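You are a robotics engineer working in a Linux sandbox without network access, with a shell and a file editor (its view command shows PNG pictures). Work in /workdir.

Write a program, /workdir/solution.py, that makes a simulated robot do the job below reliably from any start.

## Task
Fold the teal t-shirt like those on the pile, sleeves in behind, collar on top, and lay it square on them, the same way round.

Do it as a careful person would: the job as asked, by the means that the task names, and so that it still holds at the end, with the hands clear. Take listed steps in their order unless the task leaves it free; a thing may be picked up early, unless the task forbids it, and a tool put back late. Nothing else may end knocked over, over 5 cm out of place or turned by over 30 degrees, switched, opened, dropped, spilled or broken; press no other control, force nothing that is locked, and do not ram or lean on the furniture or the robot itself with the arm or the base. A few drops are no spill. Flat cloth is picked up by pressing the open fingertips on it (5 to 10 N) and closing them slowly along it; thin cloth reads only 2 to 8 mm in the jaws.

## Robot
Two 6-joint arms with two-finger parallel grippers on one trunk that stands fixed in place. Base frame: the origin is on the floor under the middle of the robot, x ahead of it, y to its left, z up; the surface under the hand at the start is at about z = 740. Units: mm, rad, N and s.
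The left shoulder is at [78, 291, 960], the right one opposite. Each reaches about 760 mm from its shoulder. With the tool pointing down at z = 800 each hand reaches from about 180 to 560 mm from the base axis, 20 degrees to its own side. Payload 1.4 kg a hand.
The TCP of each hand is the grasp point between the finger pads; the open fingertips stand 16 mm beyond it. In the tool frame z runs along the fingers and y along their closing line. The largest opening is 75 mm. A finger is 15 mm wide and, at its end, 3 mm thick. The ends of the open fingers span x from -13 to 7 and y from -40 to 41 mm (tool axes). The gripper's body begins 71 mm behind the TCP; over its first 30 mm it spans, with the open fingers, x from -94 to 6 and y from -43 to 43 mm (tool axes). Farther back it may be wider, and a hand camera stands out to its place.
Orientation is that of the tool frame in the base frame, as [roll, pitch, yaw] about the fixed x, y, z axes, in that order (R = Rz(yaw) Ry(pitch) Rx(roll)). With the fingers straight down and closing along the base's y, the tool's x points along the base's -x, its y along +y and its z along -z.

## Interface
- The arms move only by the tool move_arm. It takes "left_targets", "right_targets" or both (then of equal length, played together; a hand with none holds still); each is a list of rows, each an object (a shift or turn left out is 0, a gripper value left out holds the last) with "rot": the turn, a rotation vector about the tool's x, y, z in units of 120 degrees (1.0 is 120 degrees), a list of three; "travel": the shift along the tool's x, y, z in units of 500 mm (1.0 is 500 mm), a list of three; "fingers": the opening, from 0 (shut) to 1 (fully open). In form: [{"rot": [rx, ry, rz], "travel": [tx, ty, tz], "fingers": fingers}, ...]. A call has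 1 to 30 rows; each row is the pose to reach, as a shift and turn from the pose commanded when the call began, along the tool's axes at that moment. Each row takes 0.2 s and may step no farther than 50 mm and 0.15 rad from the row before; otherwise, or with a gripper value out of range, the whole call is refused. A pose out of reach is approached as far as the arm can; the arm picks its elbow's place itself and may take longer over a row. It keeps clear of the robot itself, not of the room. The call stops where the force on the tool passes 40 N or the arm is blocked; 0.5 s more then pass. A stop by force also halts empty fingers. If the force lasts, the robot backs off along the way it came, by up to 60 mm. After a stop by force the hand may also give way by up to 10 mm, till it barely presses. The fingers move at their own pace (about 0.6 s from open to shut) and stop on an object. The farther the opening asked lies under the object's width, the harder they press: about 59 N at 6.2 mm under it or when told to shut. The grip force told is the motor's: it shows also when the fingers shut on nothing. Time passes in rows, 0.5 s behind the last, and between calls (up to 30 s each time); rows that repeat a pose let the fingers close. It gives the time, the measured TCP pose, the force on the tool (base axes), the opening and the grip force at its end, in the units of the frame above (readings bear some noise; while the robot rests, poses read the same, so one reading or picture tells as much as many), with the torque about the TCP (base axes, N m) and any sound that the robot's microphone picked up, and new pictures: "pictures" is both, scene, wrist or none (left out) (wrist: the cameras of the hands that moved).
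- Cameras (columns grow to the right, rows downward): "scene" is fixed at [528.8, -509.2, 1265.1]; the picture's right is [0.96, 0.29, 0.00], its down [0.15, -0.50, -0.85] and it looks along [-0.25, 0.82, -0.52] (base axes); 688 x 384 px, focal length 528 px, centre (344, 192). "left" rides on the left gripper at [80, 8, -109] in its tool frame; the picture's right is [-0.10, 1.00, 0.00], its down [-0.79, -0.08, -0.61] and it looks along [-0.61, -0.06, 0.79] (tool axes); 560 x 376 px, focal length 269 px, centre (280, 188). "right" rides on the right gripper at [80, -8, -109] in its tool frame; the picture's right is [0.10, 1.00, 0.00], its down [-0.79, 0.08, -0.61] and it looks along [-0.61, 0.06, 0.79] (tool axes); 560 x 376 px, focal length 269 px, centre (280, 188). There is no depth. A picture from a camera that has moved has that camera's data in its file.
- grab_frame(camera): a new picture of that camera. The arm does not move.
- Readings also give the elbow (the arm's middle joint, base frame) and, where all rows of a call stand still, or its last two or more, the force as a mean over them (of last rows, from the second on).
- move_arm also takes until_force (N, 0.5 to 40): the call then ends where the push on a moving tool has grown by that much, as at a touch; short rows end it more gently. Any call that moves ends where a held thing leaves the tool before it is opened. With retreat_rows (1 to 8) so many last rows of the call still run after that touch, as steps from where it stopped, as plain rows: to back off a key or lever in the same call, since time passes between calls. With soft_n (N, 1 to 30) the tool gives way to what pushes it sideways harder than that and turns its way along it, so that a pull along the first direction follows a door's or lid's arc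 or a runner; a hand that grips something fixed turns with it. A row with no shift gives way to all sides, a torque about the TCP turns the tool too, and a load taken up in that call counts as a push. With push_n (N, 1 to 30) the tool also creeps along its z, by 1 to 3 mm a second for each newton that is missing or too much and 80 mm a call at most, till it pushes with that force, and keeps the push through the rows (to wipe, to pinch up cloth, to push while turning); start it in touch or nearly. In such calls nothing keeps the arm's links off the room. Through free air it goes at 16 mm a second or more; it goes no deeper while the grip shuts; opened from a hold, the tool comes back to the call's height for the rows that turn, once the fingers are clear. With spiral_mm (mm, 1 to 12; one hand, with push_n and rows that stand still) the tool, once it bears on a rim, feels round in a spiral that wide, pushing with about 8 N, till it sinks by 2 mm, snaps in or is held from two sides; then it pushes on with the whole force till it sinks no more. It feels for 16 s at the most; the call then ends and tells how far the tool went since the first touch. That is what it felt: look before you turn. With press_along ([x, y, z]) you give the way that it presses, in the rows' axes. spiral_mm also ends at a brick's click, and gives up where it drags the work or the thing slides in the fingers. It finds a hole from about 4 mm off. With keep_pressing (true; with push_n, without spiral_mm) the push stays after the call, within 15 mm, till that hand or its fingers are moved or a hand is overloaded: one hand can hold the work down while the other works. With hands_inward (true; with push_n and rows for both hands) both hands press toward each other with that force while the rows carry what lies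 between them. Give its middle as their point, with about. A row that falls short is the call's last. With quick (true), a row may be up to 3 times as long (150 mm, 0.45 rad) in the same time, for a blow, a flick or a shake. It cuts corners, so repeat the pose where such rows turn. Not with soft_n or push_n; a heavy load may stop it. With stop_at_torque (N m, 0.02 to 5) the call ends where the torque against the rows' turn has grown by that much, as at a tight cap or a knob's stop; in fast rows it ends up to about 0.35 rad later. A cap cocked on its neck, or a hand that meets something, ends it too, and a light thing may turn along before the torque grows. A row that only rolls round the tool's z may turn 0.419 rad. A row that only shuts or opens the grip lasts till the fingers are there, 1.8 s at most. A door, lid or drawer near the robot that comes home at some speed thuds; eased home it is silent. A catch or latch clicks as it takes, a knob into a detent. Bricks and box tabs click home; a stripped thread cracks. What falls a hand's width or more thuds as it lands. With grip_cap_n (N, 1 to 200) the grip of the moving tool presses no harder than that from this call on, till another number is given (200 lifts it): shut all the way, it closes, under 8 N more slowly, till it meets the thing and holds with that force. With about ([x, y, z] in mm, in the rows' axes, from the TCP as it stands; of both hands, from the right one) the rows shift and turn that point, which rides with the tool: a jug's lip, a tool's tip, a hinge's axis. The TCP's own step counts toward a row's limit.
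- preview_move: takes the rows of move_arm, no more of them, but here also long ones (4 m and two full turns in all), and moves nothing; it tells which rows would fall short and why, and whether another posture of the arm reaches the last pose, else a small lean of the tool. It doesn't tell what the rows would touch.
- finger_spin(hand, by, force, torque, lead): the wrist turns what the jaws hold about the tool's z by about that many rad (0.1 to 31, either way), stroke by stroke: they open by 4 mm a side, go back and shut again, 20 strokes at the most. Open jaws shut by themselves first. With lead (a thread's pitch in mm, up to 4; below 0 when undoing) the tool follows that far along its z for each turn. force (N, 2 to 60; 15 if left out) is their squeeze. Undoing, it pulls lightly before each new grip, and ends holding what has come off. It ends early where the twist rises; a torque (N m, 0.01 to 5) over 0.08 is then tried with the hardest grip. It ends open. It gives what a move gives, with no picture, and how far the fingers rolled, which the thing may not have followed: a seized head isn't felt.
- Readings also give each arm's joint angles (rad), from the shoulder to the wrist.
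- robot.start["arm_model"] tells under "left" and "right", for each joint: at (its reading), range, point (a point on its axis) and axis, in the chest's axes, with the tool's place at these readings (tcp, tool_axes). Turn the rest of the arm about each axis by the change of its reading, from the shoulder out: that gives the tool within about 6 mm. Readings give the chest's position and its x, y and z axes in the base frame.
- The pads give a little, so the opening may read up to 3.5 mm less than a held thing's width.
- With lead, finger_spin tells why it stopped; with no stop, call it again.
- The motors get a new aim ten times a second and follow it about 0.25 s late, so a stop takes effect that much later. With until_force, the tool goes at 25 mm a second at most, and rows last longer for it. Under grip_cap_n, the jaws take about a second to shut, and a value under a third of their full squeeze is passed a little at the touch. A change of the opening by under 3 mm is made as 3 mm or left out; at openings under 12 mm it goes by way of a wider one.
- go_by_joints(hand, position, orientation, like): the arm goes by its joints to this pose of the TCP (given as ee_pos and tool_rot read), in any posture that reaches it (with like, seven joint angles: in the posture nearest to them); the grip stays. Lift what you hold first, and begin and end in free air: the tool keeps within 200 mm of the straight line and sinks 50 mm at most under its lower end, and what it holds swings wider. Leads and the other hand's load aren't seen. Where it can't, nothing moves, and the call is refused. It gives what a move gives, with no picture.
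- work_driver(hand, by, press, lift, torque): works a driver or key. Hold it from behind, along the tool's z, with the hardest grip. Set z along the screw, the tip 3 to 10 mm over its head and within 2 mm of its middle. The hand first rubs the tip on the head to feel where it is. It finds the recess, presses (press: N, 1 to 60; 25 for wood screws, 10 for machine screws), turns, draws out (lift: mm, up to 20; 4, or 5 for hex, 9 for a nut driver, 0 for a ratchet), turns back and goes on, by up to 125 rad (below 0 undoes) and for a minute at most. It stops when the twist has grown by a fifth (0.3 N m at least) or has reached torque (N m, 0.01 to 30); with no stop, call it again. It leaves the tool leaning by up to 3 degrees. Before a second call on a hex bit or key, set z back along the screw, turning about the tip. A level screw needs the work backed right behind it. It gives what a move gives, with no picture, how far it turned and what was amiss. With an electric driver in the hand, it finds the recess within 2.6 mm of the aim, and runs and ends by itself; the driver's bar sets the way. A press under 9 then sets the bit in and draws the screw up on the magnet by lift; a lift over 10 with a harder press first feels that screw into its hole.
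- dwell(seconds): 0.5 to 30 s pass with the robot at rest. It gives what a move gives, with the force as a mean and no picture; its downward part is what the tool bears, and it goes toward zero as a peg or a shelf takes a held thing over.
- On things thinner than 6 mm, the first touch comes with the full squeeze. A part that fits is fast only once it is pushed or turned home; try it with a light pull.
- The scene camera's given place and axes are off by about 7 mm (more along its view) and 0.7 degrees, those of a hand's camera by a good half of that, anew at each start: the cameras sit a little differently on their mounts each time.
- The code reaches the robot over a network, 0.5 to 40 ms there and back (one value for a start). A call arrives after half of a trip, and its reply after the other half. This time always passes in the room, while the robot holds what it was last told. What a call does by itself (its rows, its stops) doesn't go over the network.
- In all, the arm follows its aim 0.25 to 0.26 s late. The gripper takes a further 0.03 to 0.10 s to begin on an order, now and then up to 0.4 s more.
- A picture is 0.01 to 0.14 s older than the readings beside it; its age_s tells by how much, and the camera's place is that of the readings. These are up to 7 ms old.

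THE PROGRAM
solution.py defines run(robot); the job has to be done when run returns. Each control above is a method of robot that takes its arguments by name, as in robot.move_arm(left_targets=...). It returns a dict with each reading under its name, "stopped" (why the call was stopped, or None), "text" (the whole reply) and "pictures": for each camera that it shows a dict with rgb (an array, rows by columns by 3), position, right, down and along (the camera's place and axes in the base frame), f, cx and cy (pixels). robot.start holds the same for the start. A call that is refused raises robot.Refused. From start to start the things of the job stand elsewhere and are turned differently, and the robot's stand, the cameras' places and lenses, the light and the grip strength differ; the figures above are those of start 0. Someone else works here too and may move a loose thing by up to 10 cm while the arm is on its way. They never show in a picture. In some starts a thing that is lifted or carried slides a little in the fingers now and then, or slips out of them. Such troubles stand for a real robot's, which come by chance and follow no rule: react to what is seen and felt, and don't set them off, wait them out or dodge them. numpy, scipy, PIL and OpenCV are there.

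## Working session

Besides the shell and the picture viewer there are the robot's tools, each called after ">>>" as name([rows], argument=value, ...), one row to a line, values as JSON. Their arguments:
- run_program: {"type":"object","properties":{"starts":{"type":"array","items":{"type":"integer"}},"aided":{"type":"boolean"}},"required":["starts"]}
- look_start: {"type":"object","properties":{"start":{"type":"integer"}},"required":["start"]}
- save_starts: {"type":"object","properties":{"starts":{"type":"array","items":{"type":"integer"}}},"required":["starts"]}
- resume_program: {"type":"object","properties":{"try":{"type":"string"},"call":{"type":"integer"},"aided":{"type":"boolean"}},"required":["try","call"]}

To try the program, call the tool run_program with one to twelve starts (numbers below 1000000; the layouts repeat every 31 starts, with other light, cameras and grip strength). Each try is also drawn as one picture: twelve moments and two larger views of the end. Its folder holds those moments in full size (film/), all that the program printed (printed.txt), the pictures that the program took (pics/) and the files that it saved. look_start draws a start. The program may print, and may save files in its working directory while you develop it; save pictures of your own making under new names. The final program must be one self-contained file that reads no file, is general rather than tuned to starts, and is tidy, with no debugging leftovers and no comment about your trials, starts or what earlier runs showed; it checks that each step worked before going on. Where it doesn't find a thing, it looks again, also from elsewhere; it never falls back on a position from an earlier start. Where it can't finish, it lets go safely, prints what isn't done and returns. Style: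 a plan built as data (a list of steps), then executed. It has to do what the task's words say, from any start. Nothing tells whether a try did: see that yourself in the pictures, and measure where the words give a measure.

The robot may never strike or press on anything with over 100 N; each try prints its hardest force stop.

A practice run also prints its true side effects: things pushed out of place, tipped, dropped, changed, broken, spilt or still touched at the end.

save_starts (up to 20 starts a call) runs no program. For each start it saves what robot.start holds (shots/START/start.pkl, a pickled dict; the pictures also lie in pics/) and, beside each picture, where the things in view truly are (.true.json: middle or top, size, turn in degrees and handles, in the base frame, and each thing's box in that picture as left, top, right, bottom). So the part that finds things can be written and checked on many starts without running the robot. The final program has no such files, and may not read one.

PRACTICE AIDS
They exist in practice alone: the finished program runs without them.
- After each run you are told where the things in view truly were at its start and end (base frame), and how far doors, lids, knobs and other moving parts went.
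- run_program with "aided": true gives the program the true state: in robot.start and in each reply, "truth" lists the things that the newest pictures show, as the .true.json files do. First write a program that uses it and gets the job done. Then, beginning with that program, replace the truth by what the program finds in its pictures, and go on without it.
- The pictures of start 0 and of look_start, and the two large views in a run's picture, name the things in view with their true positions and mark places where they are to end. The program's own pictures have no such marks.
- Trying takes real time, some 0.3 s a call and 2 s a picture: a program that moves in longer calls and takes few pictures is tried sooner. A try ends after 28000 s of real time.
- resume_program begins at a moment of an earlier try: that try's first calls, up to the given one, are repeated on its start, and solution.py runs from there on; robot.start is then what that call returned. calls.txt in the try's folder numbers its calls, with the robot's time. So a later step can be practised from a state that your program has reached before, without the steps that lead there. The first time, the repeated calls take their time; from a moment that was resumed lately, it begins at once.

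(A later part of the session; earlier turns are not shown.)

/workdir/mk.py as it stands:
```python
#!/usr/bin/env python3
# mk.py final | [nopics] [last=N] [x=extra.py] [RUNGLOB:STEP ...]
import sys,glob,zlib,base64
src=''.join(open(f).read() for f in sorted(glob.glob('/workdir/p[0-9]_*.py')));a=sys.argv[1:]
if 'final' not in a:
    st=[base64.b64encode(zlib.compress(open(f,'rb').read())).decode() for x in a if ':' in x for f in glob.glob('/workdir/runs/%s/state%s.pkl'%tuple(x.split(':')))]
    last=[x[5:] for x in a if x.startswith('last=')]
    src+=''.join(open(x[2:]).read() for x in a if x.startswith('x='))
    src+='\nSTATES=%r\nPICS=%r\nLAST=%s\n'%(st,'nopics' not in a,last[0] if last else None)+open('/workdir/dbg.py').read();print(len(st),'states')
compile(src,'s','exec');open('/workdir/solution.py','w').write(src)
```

```bash
cd /workdir; cat p2_eye.py; cat gw.py; cat dry.py
```

```text
# ---------------------------------------------------------------- pictures

FLOWER_U, FLOWER_AREA = 323.6, 3950.0
LEAF = np.array([-54.6, -11.0])
FINGER_ENDS = np.array([[5.2, -39.4, 16.0], [5.2, 39.4, 16.0]])


class View:
    """One picture, reduced to the cloth's edges against the wood and to the colours of its print."""

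    def __init__(self, name, reply):
        picture = reply['pictures'][name]
        self.name = name
        self.place = np.array(picture['position'], float)
        self.axes = Rotation.from_matrix(np.array([picture[key] for key in ('right', 'down', 'along')]).T).as_matrix()
        self.focal, self.centre = picture['f'], np.array([picture['cx'], picture['cy']])
        self.modes = SCENE_MODES if name == 'scene' else error_modes(name, *read_tool(reply, name), self.place, True)
        red, green, blue = cv2.GaussianBlur(picture['rgb'].astype('f4'), (0, 0), 1.0).transpose(2, 0, 1)
        self._find_edges(red, green, blue)
        self._find_print(red, green, blue)
        self.fingertips = None
        if name != 'scene' and reply[name + '_finger_gap'] > 74:
            self.fingertips = self._find_fingertips(picture['rgb'], *read_tool(reply, name))

    def _rays(self, pixels):
        return np.c_[(pixels + 0.5 - self.centre) / self.focal, np.ones(len(pixels))]

    def _find_edges(self, red, green, blue):
        cool = (green + blue) / 2 - red
        share = 2 * cool / (red + green + blue + 15)
        teal = (share > 0.2) & (green > 0.8 * blue) & (blue > 0.7 * green)
        wood = (share < -0.14) & (green > 1.08 * blue) & (red > green)
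        rims = cv2.findContours((cool > 0).astype('u1'), cv2.RETR_LIST, cv2.CHAIN_APPROX_NONE)[0]
        pixels = np.vstack([np.zeros((0, 2), int)] + [rim[::3, 0] for rim in rims if len(rim) > 40])
        pixels = pixels[((pixels > 4) & (pixels < np.array(cool.shape[::-1]) - 5)).all(1)]

        def sample(image, at):
            return image[np.rint(at[:, 1]).astype(int), np.rint(at[:, 0]).astype(int)]

        slope = np.stack([sample(part, pixels) for part in np.gradient(cool)[::-1]], 1)
        steep = np.linalg.norm(slope, axis=1) + 1e-6
        inward = slope / steep[:, None]
        good = sample(teal, pixels + 4 * inward) & sample(wood, pixels - 4 * inward) & (steep > 2)
        pixels = pixels - inward * np.clip(sample(cool, pixels) / steep, 0, 1.5)[:, None]
        self.edge_rays = self._rays(pixels[good])
        outward = np.c_[-inward[good], (inward[good] * self.edge_rays[:, :2]).sum(1)]
        self.edge_normals = outward / np.linalg.norm(outward, axis=1)[:, None]

    def _find_print(self, red, green, blue):
        total = red + green + blue + 15
        pink = ((red - green) / total > 0.015) & ((blue - green) / total > -0.02)
        pink = cv2.morphologyEx(pink.astype('u1'), cv2.MORPH_OPEN, np.ones((3, 3)))
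        leafy = ((green - blue) / total > 0.045) & ((green - red) / total > -0.012) & (red > 0.95 * blue)
        grey = np.ptp([red, green, blue], axis=0) < 0.09 * total
        self.blooms, self.prints = [], []
        for rim in cv2.findContours(pink, cv2.RETR_EXTERNAL, cv2.CHAIN_APPROX_NONE)[0]:
            if len(rim) < 40:
                continue
            self.blooms.append(self._rays(rim[:, 0]))
            bloom = cv2.drawContours(np.zeros_like(pink), [rim], 0, 1, -1)
            light = np.median(green[bloom > 0])
            reach = cv2.distanceTransform(1 - bloom, cv2.DIST_L2, 3) < 0.4 * np.ptp(rim[:, 0], axis=0).max()
            labels = cv2.connectedComponents((leafy & (green > 0.7 * light)).astype('u1'))[1]
            near = labels[reach & (labels > 0)]
            if not len(near):
                continue
            leaf = labels == np.bincount(near).argmax()
            around = cv2.dilate(bloom | leaf, np.ones((9, 9))) > 0
            border = around[[0, -1]].any() or around[:, [0, -1]].any()
            if not border and (around & grey & (green < 0.55 * light)).sum() < 5:
                self.prints.append((self.blooms[-1], self._rays(np.argwhere(leaf)[:, ::-1])))

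    def _find_fingertips(self, rgb, tcp, axes):
        """Where the open fingers' ends seem to lie in the tool's x and y, or None."""
        seat, into_tool, found = (self.place - tcp) @ axes, axes.T @ self.axes, []
        for end in FINGER_ENDS:
            ray = (end - seat) @ into_tool
            left, top = np.rint(ray[:2] / ray[2] * self.focal + self.centre).astype(int) - 24
            window = cv2.resize(rgb[top:top + 49, left:left + 49].astype('f4'), None, fx=3, fy=3)
            colour = np.ptp(cv2.GaussianBlur(window, (0, 0), 1.5), axis=2)
            grey = cv2.morphologyEx((colour < 0.55 * np.median(colour[:40])).astype('u1'), cv2.MORPH_OPEN, np.ones((7, 7)))
            count, labels, sizes, _ = cv2.connectedComponentsWithStats(grey)
            if count < 2:
                return None
            rows, columns = np.nonzero(labels == 1 + sizes[1:, cv2.CC_STAT_AREA].argmax())
            apex = (np.array([[columns[rows < rows.min() + 6].mean(), rows.min()]]) - 1) / 3 + [left, top]
            ray = into_tool @ self._rays(apex)[0]
            found.append(seat[:2] + ray[:2] * (end[2] - seat[2]) / ray[2])
        return np.array(found)

    def corrected(self, calibration):
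        return self.moved(self.modes @ calibration.mean[UNKNOWNS[self.name]])

    def moved(self, error):
        return self.place + error[:3], turn(error[3:]) @ self.axes

    def flowers(self, calibration, height):
        """The flowers that show whole, taken to lie at this height: their rays and the frames they stand for."""
        place, axes = self.corrected(calibration)
        found = []
        for rim, leaf in self.prints:
            bloom = cv2.moments(cast(place, rim @ axes.T, TABLE + height)[0].astype('f4'))
            if not 0.6 < bloom['m00'] / FLOWER_AREA < 1.5:
                continue
            middle = np.array([bloom['m10'], bloom['m01']]) / bloom['m00']
            points, depth = cast(place, leaf @ axes.T, TABLE + height)
            leaf = np.average(points, axis=0, weights=depth ** 3)
            if not 0.8 < np.linalg.norm(leaf - middle) / np.linalg.norm(LEAF) < 1.2:
                continue
            rays = (np.c_[[middle, leaf], [TABLE + height] * 2] - place) @ axes
            angle = wrap(bearing(leaf - middle) - bearing(LEAF))
            found.append((rays / rays[:, 2:], Frame(*(middle - FLOWER_U * toward(angle)[:2]), angle)))
        return found


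def seat_cameras(calibration, views):
    """Learns how the hands' cameras sit from where they show the fingertips."""
    for hand in HANDS:
        seen = [view.fingertips for view in views if view.name == hand and view.fingertips is not None]
        if len(seen) < 3:
            continue
        rays = np.repeat(FINGER_ENDS - CAMERA, 2, 0)
        shifts = np.c_[np.tile(np.eye(2), (2, 1)), -rays[range(4), [0, 1, 0, 1]] / rays[:, 2]]
        jacobian = np.zeros((4, len(calibration.mean)))
        jacobian[:, UNKNOWNS[hand]][:, -6:] = np.c_[SEAT_SHIFT * shifts, SEAT_TURN * np.radians(np.cross(rays, shifts))]
        calibration.observe(jacobian, (FINGER_ENDS[:, :2] - np.median(seen, axis=0)).ravel(), 0.8)


def read_tool(reply, hand):
    return np.array(reply[hand + '_ee_pos'], float), Rotation.from_euler('xyz', reply[hand + '_tool_rot']).as_matrix()


def cast(place, rays, level):
    """Where rays from a place meet a level, and their depth there."""
    depth = (level - place[2]) / np.minimum(rays[:, 2], -1e-3)
    return place[:2] + depth[:, None] * rays[:, :2], depth


# ---------------------------------------------------------------- the shirt's shape

BODY_HALF, CREASE = 166.5, 90.0
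SLEEVE = [(262.6, 166.3), (247.3, 203.5), (335.7, 260.0), (345.7, 250.6), (401.7, 152.4)]
COLLAR = [(436.5, 66.0), (449.6, 53.0), (441.0, 41.0), (435.5, 20.0)]
NECK_U, COLLAR_U, SHOULDER_SLOPE = 434.0, 446.0, 0.403
SIDES = LEFT, RIGHT = 1, -1

# How the shirt lies: which sides are folded behind, the u of its near end, how thick it is, how round its
# edges are, how high its print lies, and how far its near end and its print may be from where they are expected.
Lay = namedtuple('Lay', 'folded end thickness radius print_height end_doubt print_doubt')
FLAT = Lay((), 0.0, 4.0, 2.0, 4.0, 0.1, 6.0)
ONE_SIDE = {side: Lay((side,), 0.0, 10.0, 5.0, 14.0, 6.0, 4.0) for side in SIDES}
STRIP = Lay(SIDES, 4.0, 16.0, 8.0, 22.0, 8.0, 3.0)
BUNDLE = Lay(SIDES, 208.0, 26.0, 11.0, 30.0, 20.0, 3.0)
PILE = Lay(SIDES, 217.0, 36.0, 8.0, 36.0, 8.0, 3.0)
ON_PILE = Lay(SIDES, 212.0, 66.0, 11.0, 72.0, 5.0, 2.0)


class Shape:
    """A shirt's outline on the table.

    Its numbers are the frame of the hem's middle and, for the left and the right side, the u of the
    near end and the crease's distance from the middle line at the near end and at the shoulder."""

    def __init__(self, lay, frame):
        self.lay = lay
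        self.numbers = np.r_[frame, [lay.end, CREASE, CREASE] * 2].astype(float)
        self.match = 0.0

    def with_numbers(self, numbers):
        shape = Shape(self.lay, self.frame)
        shape.numbers = np.array(numbers)
        return shape

    def moved_to(self, frame):
        return self.with_numbers(np.r_[frame, self.numbers[3:]])

    def carried(self, start, end):
        """The shape, moved along with a frame that goes from start to end."""
        return self.moved_to(Frame(*end.to_world(start.to_local(self.frame.at(0))), self.frame.angle + end.angle - start.angle))

    @property
    def frame(self):
        return Frame(*self.numbers[:3])

    def side(self, side):
        return self.numbers[3:6] if side == LEFT else self.numbers[6:9]

    def crease(self, side, u):
        end, near, far = self.side(side)
        return near + (far - near) * (u - end) / (428.0 - end)

    def outline(self):
        """Its corners, clockwise from the near left one."""
        halves = []
        for side in SIDES:
            end, near, far = self.side(side)
            if side in self.lay.folded:
                corners = [(end, near), (COLLAR[0][0] - SHOULDER_SLOPE * (far - COLLAR[0][1]), far)]
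            else:
                corners = [(end, BODY_HALF)] + SLEEVE
            halves.append(np.array(corners + COLLAR) * [1, side])
        return self.frame.to_world(np.vstack([halves[0], [(NECK_U, 0.0)], halves[1][::-1]]))

    def marks(self):
        return self.frame.to_world([(FLOWER_U, 0.0), LEAF + (FLOWER_U, 0.0)])

    def middle(self):
        return self.frame.at((self.lay.end + COLLAR_U) / 2)[:2]

    def doubt(self):
        return np.r_[200.0, 200.0, 30.0, np.tile([self.lay.end_doubt, 20.0, 20.0], 2)]

    def plausible(self):
        """Whether its creases and its near end are about where this way of lying has them."""
        ends = [self.side(side)[0] - self.lay.end for side in SIDES]
        creases = [self.side(side)[1:].mean() - CREASE for side in self.lay.folded]
        return np.abs(ends + creases).max() < 45

    def box(self):
        """The frame at the middle of a shirt with both sides folded, along its creases; its length and width."""
        (left_end, left_near, left_far), (right_end, right_near, right_far) = self.side(LEFT), self.side(RIGHT)
        near = self.frame.at((left_end + right_end) / 2, (left_near - right_near) / 2)
        far = self.frame.at(COLLAR_U, (left_far - right_far) / 2)
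        width = (left_near + left_far + right_near + right_far) / 2
        return Frame(*(near + far)[:2] / 2, bearing(far - near)), np.linalg.norm(far - near), width


def edge_points(view, place, axes, lay):
    """A view's edges as points of the outline, allowing for its thickness and roundness."""
    rays, normals = view.edge_rays @ axes.T, view.edge_normals @ axes.T
    level = TABLE + np.where(normals[:, 2] > 0, lay.thickness - lay.radius, lay.radius) + lay.radius * normals[:, 2]
    points, depth = cast(place, rays, level)
    flat = np.linalg.norm(normals[:, :2], axis=1)[:, None]
    return points + normals[:, :2] / flat * lay.radius * (1 - flat), normals[:, :2] / flat, rays, depth


def nearest_edges(points, facing, outline):
    """For each point the nearest edge that faces the same way: its index, the place on it, its normal, the distance."""
    steps = np.roll(outline, -1, 0) - outline
    lengths = np.linalg.norm(steps, axis=1) + 1e-9
    normals = np.c_[-steps[:, 1], steps[:, 0]] / lengths[:, None]
    offsets = points[:, None] - outline
    along = np.clip((offsets * steps).sum(2) / lengths ** 2, 0, 1)
    distance = np.linalg.norm(offsets - along[..., None] * steps, axis=2) + 1e3 * (facing @ normals.T < 0.6)
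    edge, each = distance.argmin(1), np.arange(len(points))
    return edge, along[each, edge], normals[edge], distance[each, edge]


def fit_shape(views, guess, calibration, others):
    """Fits a shape, and the cameras' errors with it, to the views. Gives the shape and the new calibration.

    Edges that belong to the other shapes are left out. The shape's match is the share of the edges
    near it that lie on its outline."""
    count, shared = len(guess.numbers), len(calibration.mean)
    own = np.tile([0.7, 0.7, 0.7, 0.15, 0.15, 0.15], len(views))
    start = np.r_[guess.numbers, calibration.mean, 0 * own]
    prior = np.diag(np.r_[guess.doubt(), np.ones(shared), own] ** -2.0)
    belief = slice(count, count + shared)
    prior[belief, belief] = calibration.precision
    state, lay = start.copy(), guess.lay
    flowers = [view.flowers(calibration, lay.print_height) for view in views]
    usable = [clear_of(view, calibration, others) for view in views]
    for scale in (30, 20, 12, 8, 5, 3, 3, 2, 2, 2):
        shape = guess.with_numbers(state[:count])
        outline, marks = shape.outline(), shape.marks()
        nudged = [shape.with_numbers(shape.numbers + 0.01 * step) for step in np.eye(count)]
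        outline_slope = np.stack([other.outline() - outline for other in nudged], -1) / 0.01
        marks_slope = np.stack([other.marks() - marks for other in nudged], -1) / 0.01
        hessian, gradient, gaps = prior.copy(), prior @ (state - start), []
        for index, view in enumerate(views):
            columns = np.r_[np.arange(shared)[UNKNOWNS[view.name]] + count, count + shared + 6 * index + np.arange(6)]
            modes = np.c_[view.modes, np.eye(6)]
            place, axes = view.moved(modes @ state[columns])
            points, facing, rays, depth = (part[usable[index]] for part in edge_points(view, place, axes, lay))
            edge, along, normals, gap = nearest_edges(points, facing, outline)
            gaps.append(gap)
            misses = ((points - outline[edge]) * normals).sum(1)
            along = along[:, None, None]
            slopes = (1 - along) * outline_slope[edge] + along * np.roll(outline_slope, -1, 0)[edge]
            noise = np.hypot(1.5 * depth / view.focal * np.linalg.norm(rays, axis=1) / -rays[:, 2], 2 + lay.radius / 2)
            weights = (gap < max(3 * scale, 15)) / (noise ** 2 * (1 + (gap / max(scale, lay.radius / 2)) ** 2))
            for flower, frame in flowers[index]:
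                if np.linalg.norm(frame.at(FLOWER_U)[:2] - marks[0]) < 70:
                    flower = np.repeat(flower @ axes.T, 2, 0)
                    seen, far = cast(place, flower, TABLE + lay.print_height)
                    rays, depth = np.r_[rays, flower], np.r_[depth, far]
                    normals, misses = np.r_[normals, np.eye(2), np.eye(2)], np.r_[misses, (seen[::2] - marks).ravel()]
                    slopes = np.r_[slopes, np.repeat(marks_slope, 2, 0)]
                    weights = np.r_[weights, [lay.print_doubt ** -2.0] * 4]
            shifts = np.c_[normals, -(normals * rays[:, :2]).sum(1) / rays[:, 2]]
            by_camera = np.c_[shifts, np.radians(np.cross(depth[:, None] * rays, shifts))]
            jacobian = np.c_[-np.einsum('ni,nik->nk', normals, slopes), by_camera @ modes]
            columns = np.r_[np.arange(count), columns]
            hessian[np.ix_(columns, columns)] += jacobian.T @ (weights[:, None] * jacobian)
            gradient[columns] += jacobian.T @ (weights * misses)
        state -= np.linalg.solve(hessian, gradient)
    shape, gaps = guess.with_numbers(state[:count]), np.concatenate(gaps)
    shape.match = (gaps < 6 + lay.radius / 2).sum() / ((gaps < 120).sum() + 10)
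    learned = Calibration()
    learned.mean, learned.precision = state[belief], np.linalg.inv(np.linalg.inv(hessian)[belief, belief])
    return shape, learned


def clear_of(view, calibration, shapes):
    """Which of a view's edges are near enough to use and belong to none of these shapes."""
    place, axes = view.corrected(calibration)
    rays = view.edge_rays @ axes.T
    clear = rays[:, 2] < -0.3 * np.linalg.norm(rays, axis=1)
    for shape in shapes:
        points, facing = edge_points(view, place, axes, shape.lay)[:2]
        clear &= nearest_edges(points, facing, shape.outline())[3] > 18
    return clear


def edges_in_place(views, shape, calibration, others):
    """Whether most of the edges in these views lie on the shape's outline."""
    gaps = []
    for view in views:
        clear = clear_of(view, calibration, others)
        points, facing = edge_points(view, *view.corrected(calibration), shape.lay)[:2]
        gaps += list(nearest_edges(points[clear], facing[clear], shape.outline())[3])
    return len(gaps) > 30 and np.median(gaps) < 12


def flower_in_place(views, shape, calibration):
    """Whether one of these views shows a good part of the shape's flower where it should be."""
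    for view in views:
        place, axes = view.corrected(calibration)
        for rays in view.blooms:
            rim = cast(place, rays @ axes.T, TABLE + shape.lay.print_height)[0]
            large = cv2.contourArea(rim.astype('f4')) > 0.3 * FLOWER_AREA
            if large and np.linalg.norm(rim - shape.marks()[0], axis=1).max() < 64:
                return True
    return False
# gw.py RUNS STEP [cols] : top views after a step in the TRUE top pile shirt's frame
from cv import *
from tv import ortho
T=[];st=sys.argv[2]
for d in runs(sys.argv[1]):
    fs=sorted(glob.glob(f'{d}/fit_{st}*.pkl'),key=num)
    if not fs: print(d,'none');continue
    f=fs[-1];views,guess,cal,others,sh=loadp(f);lg=open(d+'/log.txt').read()
    t=re.findall(r'truth own (.*) ext (.*) neck (\S+) top (\S+) \| piles (\S+) ?(\S*)',lg.split('END '+st)[0])[-1];fr=Frame(*map(float,t[4].split(',')))
    v=[v for v in views if v.name=='right'][-1];im=cv2.imread(f.replace('fit_','').replace('.pkl','_right.jpg'));s=1.0;H=150;W=135
    im=ortho(v,cal,im,fr,H,W,795,s)[0];im=np.ascontiguousarray(np.clip(im*(125/np.percentile(im[...,1],60)),0,255).astype('u1'))
    px=lambda uv:(int((W-uv[1])/s),int((H-uv[0])/s))
    for e,c in((0,(0,255,0)),(25,(0,255,255))): cv2.rectangle(im,px((114.5+e,94.5+e)),px((-114.5-e,-94.5-e)),c,1)
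    ext=fr.to_local(np.array(eval(t[1])));ext=ext[np.argsort(np.arctan2(ext[:,1],ext[:,0]))];neck=fr.to_local(np.array(eval(t[2])));hem=fr.to_local(np.array(eval(t[0])))
    for p in ext: cv2.circle(im,px(p),2,(0,0,255),-1)
    cv2.circle(im,px(neck),2,(255,0,255),-1)
    var=re.findall(r'variant (.*)',lg);b=sh.box()[0]
    cv2.putText(im,d.split('/')[-1].replace('start','')+' '+(var[-1] if var else '')+' top'+t[3][:3],(2,12),0,.45,(255,255,255),1);T.append(im)
    low=Frame(*map(float,t[5].split(','))) if t[5] else fr;g=lambda a:' '.join('%4.0f,%4.0f'%tuple(p) for p in a)
    home=re.findall(r'piles ([-\d,]+)',lg)[0]
    print('%-11s'%d.split('/')[-1],'ext',g(ext),'neck',g([neck]),'top',t[3][:3],'fit',g([fr.to_local([b.x,b.y])]),'%4.1f'%(b.angle-fr.angle),'| low',g([fr.to_local([low.x,low.y])]),'%3.0f'%(low.angle-fr.angle),'| pile',t[4],'home',home)
n=int(sys.argv[3]) if len(sys.argv)>3 else 6
T+=[0*T[0]]*(-len(T)%n);cv2.imwrite('/workdir/pics/m.png',np.vstack([np.hstack(T[i:i+n]) for i in range(0,len(T),n)]))
# dry run of the first steps against saved pictures is not possible; this only checks the motion layer
import sys,pickle as pk,os
os.makedirs('/tmp/d',exist_ok=True);os.chdir('/tmp/d')
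exec(open('/workdir/solution.py').read())
class Fake:
    class Refused(Exception): pass
    def __init__(s,n): s.start=pk.load(open(f'/workdir/shots/{n}/start.pkl','rb'));s.c=dict(s.start)
    def grab_frame(s,camera): return {"pictures":{camera:{"rgb":np.zeros((4,4,3),"u1")}}}
    def move_arm(s,**k):
        s.c=dict(s.c);s.c['pictures']={}
        for h in HANDS:
            if h+'_targets' in k:
                rows=k[h+'_targets'];T=np.array([[0,0,0]]+[r['travel'] for r in rows])*500;W=Rotation.from_rotvec(np.array([[0,0,0]]+[r['rot'] for r in rows])*np.radians(120))
                assert np.linalg.norm(np.diff(T,axis=0),axis=1).max()<50 and (W[:-1].inv()*W[1:]).magnitude().max()<.15
                R=Rotation.from_euler('xyz',s.c[h+'_tool_rot']);s.c[h+'_ee_pos']=s.c[h+'_ee_pos']+R.apply(T[-1]);s.c[h+'_tool_rot']=(R*W[-1]).as_euler('xyz');n=len(rows)
                if 'fingers' in rows[-1]: s.c[h+'_finger_gap']=max(4,75*rows[-1]['fingers'])
        s.c['clock']+=.2*n+.5
        return s.c
import json
from importlib import import_module
sys.path.insert(0,'/workdir');tframe=import_module('v0').tframe
for n in map(int,sys.argv[1:]):
    log('START',n);f=Fake(n);job=Job(Spy(f));t=[t for t in json.load(open(f'/workdir/shots/{n}/pics/000_left.true.json'))['things'] if 'own_corners' in t][0];o,a=tframe(t);job.shirt=Shape(FLAT,Frame(*o,np.degrees(a)))
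    PP={7:(388,-578,27),17:(329,-536,-26),19:(480,-586,-12),0:(380,-452,0),1:(409,-442,-11),2:(432,-429,-27),3:(461,-310,21),4:(429,-439,22),5:(452,-422,-18),6:(420,-410,0),8:(394,-436,28),9:(498,-509,34),10:(394,-312,-10),11:(281,-466,-17),12:(447,-378,20),13:(325,-325,10),14:(373,-301,7),15:(451,-367,-16),16:(392,-545,-6),18:(457,-308,-30),20:(429,-432,30),21:(373,-413,-11),23:(379,-361,-23),24:(439,-493,4),25:(419,-483,22),26:(497,-367,-19),27:(419,-449,-4),29:(482,-442,-10),30:(379,-407,-12),22:(498,-373,-26),28:(454,-630,22)}
    job.pile=Shape(PILE,Frame(*Frame(*PP.get(n,PP[0])).at(-332)[:2],PP.get(n,PP[0])[2]));Job.locate=lambda s,v,g,o:[setattr(g,'match',1),g][1]
    if os.environ.get('G'): job.shirt=Shape(BUNDLE,Frame(65,0,0))
    Job.spots_shirt=lambda s,v,g:[setattr(s,'shirt',g)];flower_in_place=lambda *a:True;Job.undisturbed=lambda s,v:True;seat_cameras=lambda *a:0
    execute(job,[_wrap(i,*s) for i,s in enumerate(PLAN) if i in(range(7,20) if os.environ.get("G") else (0,2,3,4,5,*range(7,20)))])
```

```bash
cd /workdir; ./mk.py; timeout 500 env G=1 OMP_NUM_THREADS=1 python3 dry.py 0 22 28; grep -v '^   c' /tmp/d/log.txt | cut -c1-220 | tail -50
```

```text
0 states
Stopped, as the pile is out of the hands' reach. Not done: bring the pile within reach of both hands; lay the shirt on the pile; put the pile back in its place; take the hands away.
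Stopped, as the pile is out of the hands' reach. Not done: bring the pile within reach of both hands; lay the shirt on the pile; put the pile back in its place; take the hands away.
Stopped, as the pile is out of the hands' reach. Not done: bring the pile within reach of both hands; lay the shirt on the pile; put the pile back in its place; take the hands away.
START 0
STEP H see where the pile is now
  END H call 3 real 0
STEP I bring the pile within reach of both hands
  PUSH [ 379.5 -452.     0. ] way 180 L 40 swing 0 -> [ 339.5 -452.     0. ] ['right'] [ 526.5 -452.   745.     0.     4.     0. ] | truth
  PUSH [ 339.5 -452.     0. ] way 90 L 200 swing 51 -> [ 255.6 -277.8   51.4] ['right'] [ 389. -575.  745.  -90.   -8.    0.] | truth
  PUSH [ 255.6 -277.8   51.4] way 90 L 73 swing -12 -> [ 203.9 -226.6   39.2] ['right'] [ 331.7 -379.6  745.   -38.6   -8.     0. ] | truth
  FAILED the pile is out of the hands' reach
START 22
STEP H see where the pile is now
  END H call 39 real 8
STEP I bring the pile within reach of both hands
  PUSH [ 497.6 -372.8  -26. ] way 180 L 120 swing 0 -> [ 389.7 -320.2  -26. ] ['right'] [ 629.7 -437.2  745.   -26.    28.     0. ] | truth
  PUSH [ 389.7 -320.2  -26. ] way 180 L 80 swing 0 -> [ 317.8 -285.1  -26. ] ['right'] [ 521.8 -384.6  745.   -26.     0.     0. ] | truth
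  PUSH [ 317.8 -285.1  -26. ] way -90 L 72 swing 22 -> [ 299.  -354.2   -4.4] ['right'] [ 316.8 -155.5  745.    64.    -8.     0. ] | truth
  PUSH [ 299.  -354.2   -4.4] way -90 L 72 swing 15 -> [ 303.2 -425.8   11. ] ['right'] [ 284.8 -236.7  745.    85.6   -8.     0. ] | truth
  PUSH [ 303.2 -425.8   11. ] way 90 L 120 swing 31 -> [ 250.4 -319.7   41.9] ['right'] [ 375.3 -537.1  745.   -79.    -8.     0. ] | truth
  PUSH [ 250.4 -319.7   41.9] way 90 L 75 swing -9 -> [ 205.  -260.2   32.8] ['right'] [ 315.2 -426.8  745.   -48.1   -8.     0. ] | truth
  FAILED the pile is out of the hands' reach
START 28
STEP H see where the pile is now
  END H call 105 real 18
STEP I bring the pile within reach of both hands
  PUSH [ 453.5 -630.2   22. ] way 180 L 40 swing 0 -> [ 416.4 -645.2   22. ] ['right'] [ 583.1 -558.4  745.    22.    32.     0. ] | truth
  PUSH [ 416.4 -645.2   22. ] way 90 L 160 swing 21 -> [ 331.4 -510.6   42.6] ['right'] [ 468.8 -756.7  745.   -68.    32.     0. ] | truth
  PUSH [ 331.4 -510.6   42.6] way 90 L 220 swing -17 -> [ 208.  -329.8   26.1] ['right'] [ 404.  -611.   745.   -47.4    0.     0. ] | truth
  FAILED the pile is out of the hands' reach
```

```bash
cd /workdir; sed -i 's/range(7,20)/range(6,20)/g' dry.py; timeout 500 env G=1 OMP_NUM_THREADS=1 python3 dry.py 0 22 28; grep -v '^   c' /tmp/d/log.txt | cut -c1-220 | tail -70; grep TIGHT /tmp/d/log.txt
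```

```text
START 0
STEP G slide the folded shirt ahead
  END G call 10 real 0
STEP H see where the pile is now
  END H call 13 real 1
STEP I bring the pile within reach of both hands
  PUSH [ 379.5 -452.     0. ] way 90 L 120 swing -5 -> [ 384.9 -332.2   -5.1] ['right'] [ 371.3 -575.   745.   -90.    -8.     0. ] | truth
  PUSH [ 384.9 -332.2   -5.1] way 90 L 310 swing 9 -> [387.2 -22.8   4.3] ['right'] [ 379.7 -455.2  745.   -95.1   -8.     0. ] | truth
  END I call 33 real 2
STEP J lay the shirt on the pile
  END J call 48 real 2
STEP K put the pile back in its place
  PUSH [387.2 -22.8   4.3] way -90 L 263 swing -6 -> [ 393.9 -285.2   -1.3] ['left'] [382.6  93.2 747.  -85.7  35.    0. ] | truth
  PUSH [ 393.9 -285.2   -1.3] way -90 L 167 swing -2 -> [ 387.6 -452.3   -3. ] ['right'] [ 398.5 -169.3  745.    88.7   -8.     0. ] | truth
  END K call 68 real 4
STEP L take the hands away
  END L call 69 real 4
START 22
STEP G slide the folded shirt ahead
  END G call 79 real 4
STEP H see where the pile is now
  END H call 82 real 4
STEP I bring the pile within reach of both hands
  PUSH [ 497.6 -372.8  -26. ] way 180 L 120 swing 0 -> [ 389.7 -320.2  -26. ] ['right'] [ 629.7 -437.2  745.   -26.    28.     0. ] | truth
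  PUSH [ 389.7 -320.2  -26. ] way 90 L 200 swing 43 -> [ 405.3 -125.4   16.9] ['right'] [ 372.8 -448.8  745.  -116.    -8.     0. ] | truth
  PUSH [ 405.3 -125.4   16.9] way 90 L 104 swing -12 -> [385.9 -23.4   4.6] ['right'] [ 419.2 -249.7  745.   -73.1   -8.     0. ] | truth
  END I call 112 real 6
STEP J lay the shirt on the pile
  END J call 127 real 7
STEP K put the pile back in its place
  PUSH [385.9 -23.4   4.6] way -90 L 160 swing 41 -> [ 452.5 -165.1   45.7] ['right'] [327.3  88.2 745.   94.6  -4.    0. ] | truth
  PUSH [ 452.5 -165.1   45.7] way -90 L 120 swing -36 -> [ 507.5 -269.6    9.7] ['right'] [409.7 -42.8 745.  135.7  -8.    0. ] | truth
  PUSH [ 507.5 -269.6    9.7] way -90 L 91 swing -24 -> [ 504.3 -360.3  -13.8] ['right'] [ 518.9 -149.9  745.    99.7   -8.     0. ] | truth
  PUSH [ 504.3 -360.3  -13.8] way -90 L 80 swing -14 -> [ 476.2 -435.   -27.5] ['right'] [ 546.5 -251.2  745.    76.2   -8.     0. ] | truth
  PUSH [ 476.2 -435.   -27.5] way 90 L 65 swing 3 -> [ 505.  -376.4  -24.8] ['right'] [ 426.4 -547.8  745.  -117.5   -8.     0. ] | truth
  END K call 177 real 12
STEP L take the hands away
  END L call 178 real 12
START 28
STEP G slide the folded shirt ahead
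  END G call 188 real 12
STEP H see where the pile is now
  END H call 191 real 12
STEP I bring the pile within reach of both hands
  PUSH [ 453.5 -630.2   22. ] way 90 L 240 swing -21 -> [ 405.1 -396.4    1.4] ['right'] [ 467.6 -757.2  745.   -68.    32.     0. ] | truth
  PUSH [ 405.1 -396.4    1.4] way 90 L 374 swing 3 -> [387.  -22.9   4.1] ['right'] [ 409.5 -519.4  745.   -88.6   -8.     0. ] | truth
  END I call 212 real 14
STEP J lay the shirt on the pile
  END J call 227 real 14
STEP K put the pile back in its place
  PUSH [387.  -22.9   4.1] way -90 L 160 swing -7 -> [ 388.9 -182.8   -2.8] ['left'] [387.   93.4 747.  -85.9  35.    0. ] | truth
  PUSH [ 388.9 -182.8   -2.8] way -90 L 311 swing 15 -> [ 415.7 -492.    12.7] ['right'] [385.  -66.5 745.   87.2  -8.    0. ] | truth
  PUSH [ 415.7 -492.    12.7] way -90 L 143 swing 8 -> [ 457.  -629.1   20.9] ['right'] [ 379.5 -381.2  747.5  -77.3   35.     0. ] | truth
  END K call 257 real 16
STEP L take the hands away
  END L call 258 real 16
```

>>> run_program(starts=[22,13,9,18,19,28,11,17,3,26,29,30], aided=true)

```text
start 22: the program ran to its end; ended at 421 s after 188 calls; force stops 0; side effects: none; picture: runs/058_start22/film.png
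truly, at the start (base frame, mm): teal t-shirt middle [494.0, 66.0, 742.0], its own corners (two of the hem, then the upper outer ends) [[263.0, 233.0, 742.0], [262.0, -100.0, 742.0], [608.0, -186.0, 743.0], [609.0, 318.0, 743.0]], the middle of its top edge [697.0, 66.0, 742.0], 100% lying open
truly, at the end (base frame, mm): teal t-shirt middle [496.0, -388.0, 792.0], its own corners (two of the hem, then the upper outer ends) [[596.0, -392.0, 790.0], [556.0, -455.0, 790.0], [566.0, -374.0, 791.0], [520.0, -455.0, 797.0]], the middle of its top edge [604.0, -433.0, 783.0], 30% lying open; folded teal t-shirt middle [505.0, -381.0, 771.0], turned -115.0 degrees; folded teal t-shirt middle [517.0, -385.0, 750.0], turned -115.0 degrees

start 13: the program ran to its end; ended at 326 s after 136 calls; force stops 2, the hardest at 40 N; side effects: none; picture: runs/058_start13/film.png
truly, at the start (base frame, mm): teal t-shirt middle [501.0, 47.0, 742.0], its own corners (two of the hem, then the upper outer ends) [[226.0, 125.0, 742.0], [339.0, -188.0, 742.0], [694.0, -151.0, 743.0], [523.0, 324.0, 743.0]], the middle of its top edge [692.0, 116.0, 742.0], 100% lying open; folded teal t-shirt middle [325.0, -325.0, 771.0], turned -80.0 degrees; folded teal t-shirt middle [336.0, -313.0, 750.0], turned -83.0 degrees
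truly, at the end (base frame, mm): teal t-shirt middle [330.0, -324.0, 793.0], its own corners (two of the hem, then the upper outer ends) [[409.0, -262.0, 787.0], [425.0, -348.0, 786.0], [373.0, -277.0, 790.0], [389.0, -367.0, 795.0]], the middle of its top edge [443.0, -283.0, 783.0], 29% lying open; folded teal t-shirt middle [341.0, -321.0, 771.0], turned -79.0 degrees; folded teal t-shirt middle [343.0, -296.0, 750.0], turned -77.0 degrees

start 9: the program ran to its end; ended at 177 s after 81 calls; force stops 1, the hardest at 40 N; side effects: kid pile was pushed out of place; picture: runs/058_start9/film.png
truly, at the start (base frame, mm): teal t-shirt middle [451.0, -116.0, 742.0], its own corners (two of the hem, then the upper outer ends) [[220.0, 52.0, 742.0], [219.0, -281.0, 742.0], [564.0, -369.0, 743.0], [567.0, 136.0, 743.0]], the middle of its top edge [654.0, -117.0, 742.0], 100% lying open; folded teal t-shirt middle [498.0, -509.0, 771.0], turned -56.0 degrees; folded teal t-shirt middle [503.0, -504.0, 750.0], turned -59.0 degrees
truly, at the end (base frame, mm): teal t-shirt middle [639.0, -14.0, 752.0], its own corners (two of the hem, then the upper outer ends) [[727.0, 50.0, 745.0], [711.0, -70.0, 741.0], [701.0, 31.0, 753.0], [694.0, -51.0, 751.0]], the middle of its top edge [758.0, -12.0, 742.0], 30% lying open
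Stopped, as the pile can't be seen. Not done: bring the pile within reach of both hands; lay the shirt on the pile; put the pile back in its place; take the hands away.

start 18: the program ran to its end; ended at 335 s after 146 calls; force stops 0; side effects: none; picture: runs/058_start18/film.png
truly, at the start (base frame, mm): teal t-shirt middle [498.0, 44.0, 742.0], its own corners (two of the hem, then the upper outer ends) [[234.0, 153.0, 742.0], [311.0, -171.0, 742.0], [668.0, -174.0, 743.0], [551.0, 316.0, 743.0]], the middle of its top edge [695.0, 91.0, 742.0], 100% lying open; folded teal t-shirt middle [457.0, -308.0, 771.0], turned -120.0 degrees; folded teal t-shirt middle [466.0, -305.0, 750.0], turned -123.0 degrees
truly, at the end (base frame, mm): teal t-shirt middle [461.0, -312.0, 792.0], its own corners (two of the hem, then the upper outer ends) [[568.0, -313.0, 789.0], [523.0, -395.0, 789.0], [525.0, -298.0, 791.0], [491.0, -375.0, 796.0]], the middle of its top edge [566.0, -360.0, 783.0], 30% lying open; folded teal t-shirt middle [466.0, -315.0, 771.0], turned -119.0 degrees; folded teal t-shirt middle [472.0, -315.0, 750.0], turned -119.0 degrees

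start 19: the program ran to its end; ended at 425 s after 195 calls; force stops 1, the hardest at 40 N; side effects: none; picture: runs/058_start19/film.png
truly, at the start (base frame, mm): teal t-shirt middle [521.0, -55.0, 742.0], its own corners (two of the hem, then the upper outer ends) [[300.0, 125.0, 742.0], [280.0, -207.0, 742.0], [620.0, -314.0, 743.0], [651.0, 189.0, 743.0]], the middle of its top edge [724.0, -68.0, 742.0], 100% lying open
truly, at the end (base frame, mm): teal t-shirt middle [493.0, -578.0, 796.0], its own corners (two of the hem, then the upper outer ends) [[595.0, -544.0, 786.0], [552.0, -624.0, 786.0], [566.0, -569.0, 796.0], [553.0, -638.0, 787.0]], the middle of its top edge [611.0, -581.0, 783.0], 28% lying open; folded teal t-shirt middle [497.0, -590.0, 771.0], turned -102.0 degrees; folded teal t-shirt middle [519.0, -580.0, 750.0], turned -94.0 degrees
Stopped, as the pile is out of the hands' reach. Not done: put the pile back in its place; take the hands away.

start 28: the program ran to its end; ended at 265 s after 109 calls; force stops 0; side effects: kid pile was pushed out of place; kid pile was pushed out of place; picture: runs/058_start28/film.png
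truly, at the start (base frame, mm): teal t-shirt middle [491.0, -72.0, 742.0], its own corners (two of the hem, then the upper outer ends) [[227.0, 35.0, 742.0], [305.0, -288.0, 742.0], [661.0, -291.0, 743.0], [544.0, 200.0, 743.0]], the middle of its top edge [688.0, -25.0, 742.0], 100% lying open
truly, at the end (base frame, mm): teal t-shirt middle [418.0, -298.0, 793.0], its own corners (two of the hem, then the upper outer ends) [[513.0, -265.0, 792.0], [517.0, -338.0, 789.0], [477.0, -260.0, 797.0], [478.0, -347.0, 791.0]], the middle of its top edge [532.0, -288.0, 783.0], 27% lying open; folded teal t-shirt middle [421.0, -291.0, 771.0], turned -90.0 degrees; folded teal t-shirt middle [425.0, -205.0, 750.0], turned -80.0 degrees
Stopped, as the shirt doesn't lie as it should. Not done: put the pile back in its place; take the hands away.

start 11: the program ran to its end; ended at 386 s after 167 calls; force stops 0; side effects: kid pile was pushed out of place; kid pile was pushed out of place; picture: runs/058_start11/film.png
truly, at the start (base frame, mm): teal t-shirt middle [437.0, 27.0, 742.0], its own corners (two of the hem, then the upper outer ends) [[197.0, 181.0, 742.0], [215.0, -151.0, 742.0], [565.0, -219.0, 743.0], [538.0, 285.0, 743.0]], the middle of its top edge [640.0, 38.0, 742.0], 100% lying open; folded teal t-shirt middle [281.0, -466.0, 771.0], turned -107.0 degrees; folded teal t-shirt middle [291.0, -465.0, 750.0], turned -109.0 degrees
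truly, at the end (base frame, mm): teal t-shirt middle [351.0, -253.0, 793.0], its own corners (two of the hem, then the upper outer ends) [[442.0, -258.0, 789.0], [418.0, -329.0, 788.0], [407.0, -218.0, 790.0], [382.0, -327.0, 795.0]], the middle of its top edge [465.0, -291.0, 783.0], 29% lying open; folded teal t-shirt middle [364.0, -255.0, 771.0], turned -111.0 degrees; folded teal t-shirt middle [387.0, -208.0, 750.0], turned -103.0 degrees
Stopped, as the pile doesn't follow the hand. Not done: put the pile back in its place; take the hands away.

start 17: the program ran to its end; ended at 317 s after 130 calls; force stops 0; side effects: none; picture: runs/058_start17/film.png
truly, at the start (base frame, mm): teal t-shirt middle [417.0, -103.0, 742.0], its own corners (two of the hem, then the upper outer ends) [[185.0, 63.0, 742.0], [186.0, -270.0, 742.0], [532.0, -355.0, 743.0], [531.0, 150.0, 743.0]], the middle of its top edge [620.0, -102.0, 742.0], 100% lying open
truly, at the end (base frame, mm): teal t-shirt middle [310.0, -539.0, 793.0], its own corners (two of the hem, then the upper outer ends) [[412.0, -538.0, 789.0], [361.0, -632.0, 790.0], [377.0, -536.0, 793.0], [337.0, -601.0, 788.0]], the middle of its top edge [417.0, -584.0, 783.0], 30% lying open; folded teal t-shirt middle [319.0, -540.0, 771.0], turned -115.0 degrees; folded teal t-shirt middle [325.0, -537.0, 750.0], turned -116.0 degrees

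start 3: the program ran to its end; ended at 248 s after 125 calls; force stops 0; side effects: kid pile was pushed out of place; picture: runs/058_start3/film.png
truly, at the start (base frame, mm): teal t-shirt middle [463.0, 67.0, 742.0], its own corners (two of the hem, then the upper outer ends) [[201.0, 179.0, 742.0], [273.0, -146.0, 742.0], [630.0, -154.0, 743.0], [520.0, 339.0, 743.0]], the middle of its top edge [661.0, 112.0, 742.0], 100% lying open; folded teal t-shirt middle [461.0, -310.0, 771.0], turned -69.0 degrees; folded teal t-shirt middle [469.0, -301.0, 750.0], turned -72.0 degrees
truly, at the end (base frame, mm): teal t-shirt middle [622.0, -12.0, 753.0], its own corners (two of the hem, then the upper outer ends) [[665.0, 32.0, 741.0], [677.0, -105.0, 750.0], [688.0, 28.0, 745.0], [675.0, -38.0, 762.0]], the middle of its top edge [749.0, 4.0, 742.0], 33% lying open; folded teal t-shirt middle [378.0, -13.0, 771.0], turned -86.0 degrees; folded teal t-shirt middle [390.0, -11.0, 750.0], turned -87.0 degrees
Stopped, as the fingers get no hold on the cloth. Not done: lay the shirt on the pile; put the pile back in its place; take the hands away.

start 26: the program ran to its end; ended at 372 s after 164 calls; force stops 1, the hardest at 40 N; side effects: none; picture: runs/058_start26/film.png
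truly, at the start (base frame, mm): teal t-shirt middle [516.0, 80.0, 742.0], its own corners (two of the hem, then the upper outer ends) [[244.0, 168.0, 742.0], [346.0, -149.0, 742.0], [702.0, -125.0, 743.0], [548.0, 355.0, 743.0]], the middle of its top edge [709.0, 142.0, 742.0], 100% lying open; folded teal t-shirt middle [497.0, -367.0, 771.0], turned -109.0 degrees; folded teal t-shirt middle [506.0, -365.0, 750.0], turned -111.0 degrees
truly, at the end (base frame, mm): teal t-shirt middle [497.0, -367.0, 793.0], its own corners (two of the hem, then the upper outer ends) [[588.0, -315.0, 789.0], [578.0, -427.0, 788.0], [558.0, -345.0, 787.0], [527.0, -436.0, 796.0]], the middle of its top edge [610.0, -413.0, 783.0], 31% lying open; folded teal t-shirt middle [507.0, -372.0, 771.0], turned -108.0 degrees; folded teal t-shirt middle [517.0, -376.0, 750.0], turned -108.0 degrees

start 29: the program ran to its end; ended at 292 s after 119 calls; force stops 0; side effects: none; picture: runs/058_start29/film.png
truly, at the start (base frame, mm): teal t-shirt middle [471.0, 99.0, 742.0], its own corners (two of the hem, then the upper outer ends) [[253.0, 282.0, 742.0], [228.0, -50.0, 742.0], [567.0, -162.0, 743.0], [604.0, 342.0, 743.0]], the middle of its top edge [673.0, 83.0, 742.0], 100% lying open; folded teal t-shirt middle [482.0, -442.0, 771.0], turned -100.0 degrees; folded teal t-shirt middle [491.0, -444.0, 750.0], turned -103.0 degrees
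truly, at the end (base frame, mm): teal t-shirt middle [473.0, -441.0, 793.0], its own corners (two of the hem, then the upper outer ends) [[555.0, -426.0, 792.0], [553.0, -516.0, 787.0], [540.0, -409.0, 806.0], [523.0, -498.0, 796.0]], the middle of its top edge [586.0, -451.0, 783.0], 29% lying open; folded teal t-shirt middle [479.0, -439.0, 771.0], turned -100.0 degrees; folded teal t-shirt middle [487.0, -444.0, 750.0], turned -101.0 degrees

start 30: the program ran to its end; ended at 414 s after 188 calls; force stops 2, the hardest at 42 N; side effects: none; picture: runs/058_start30/film.png
truly, at the start (base frame, mm): teal t-shirt middle [506.0, -120.0, 742.0], its own corners (two of the hem, then the upper outer ends) [[283.0, 57.0, 742.0], [267.0, -275.0, 742.0], [608.0, -378.0, 743.0], [633.0, 126.0, 743.0]], the middle of its top edge [709.0, -130.0, 742.0], 100% lying open; folded teal t-shirt middle [379.0, -407.0, 771.0], turned -102.0 degrees; folded teal t-shirt middle [389.0, -409.0, 750.0], turned -105.0 degrees
truly, at the end (base frame, mm): teal t-shirt middle [365.0, -400.0, 793.0], its own corners (two of the hem, then the upper outer ends) [[467.0, -386.0, 790.0], [438.0, -477.0, 789.0], [425.0, -362.0, 795.0], [411.0, -458.0, 790.0]], the middle of its top edge [474.0, -436.0, 783.0], 29% lying open; folded teal t-shirt middle [374.0, -411.0, 771.0], turned -110.0 degrees; folded teal t-shirt middle [390.0, -416.0, 750.0], turned -105.0 degrees
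```

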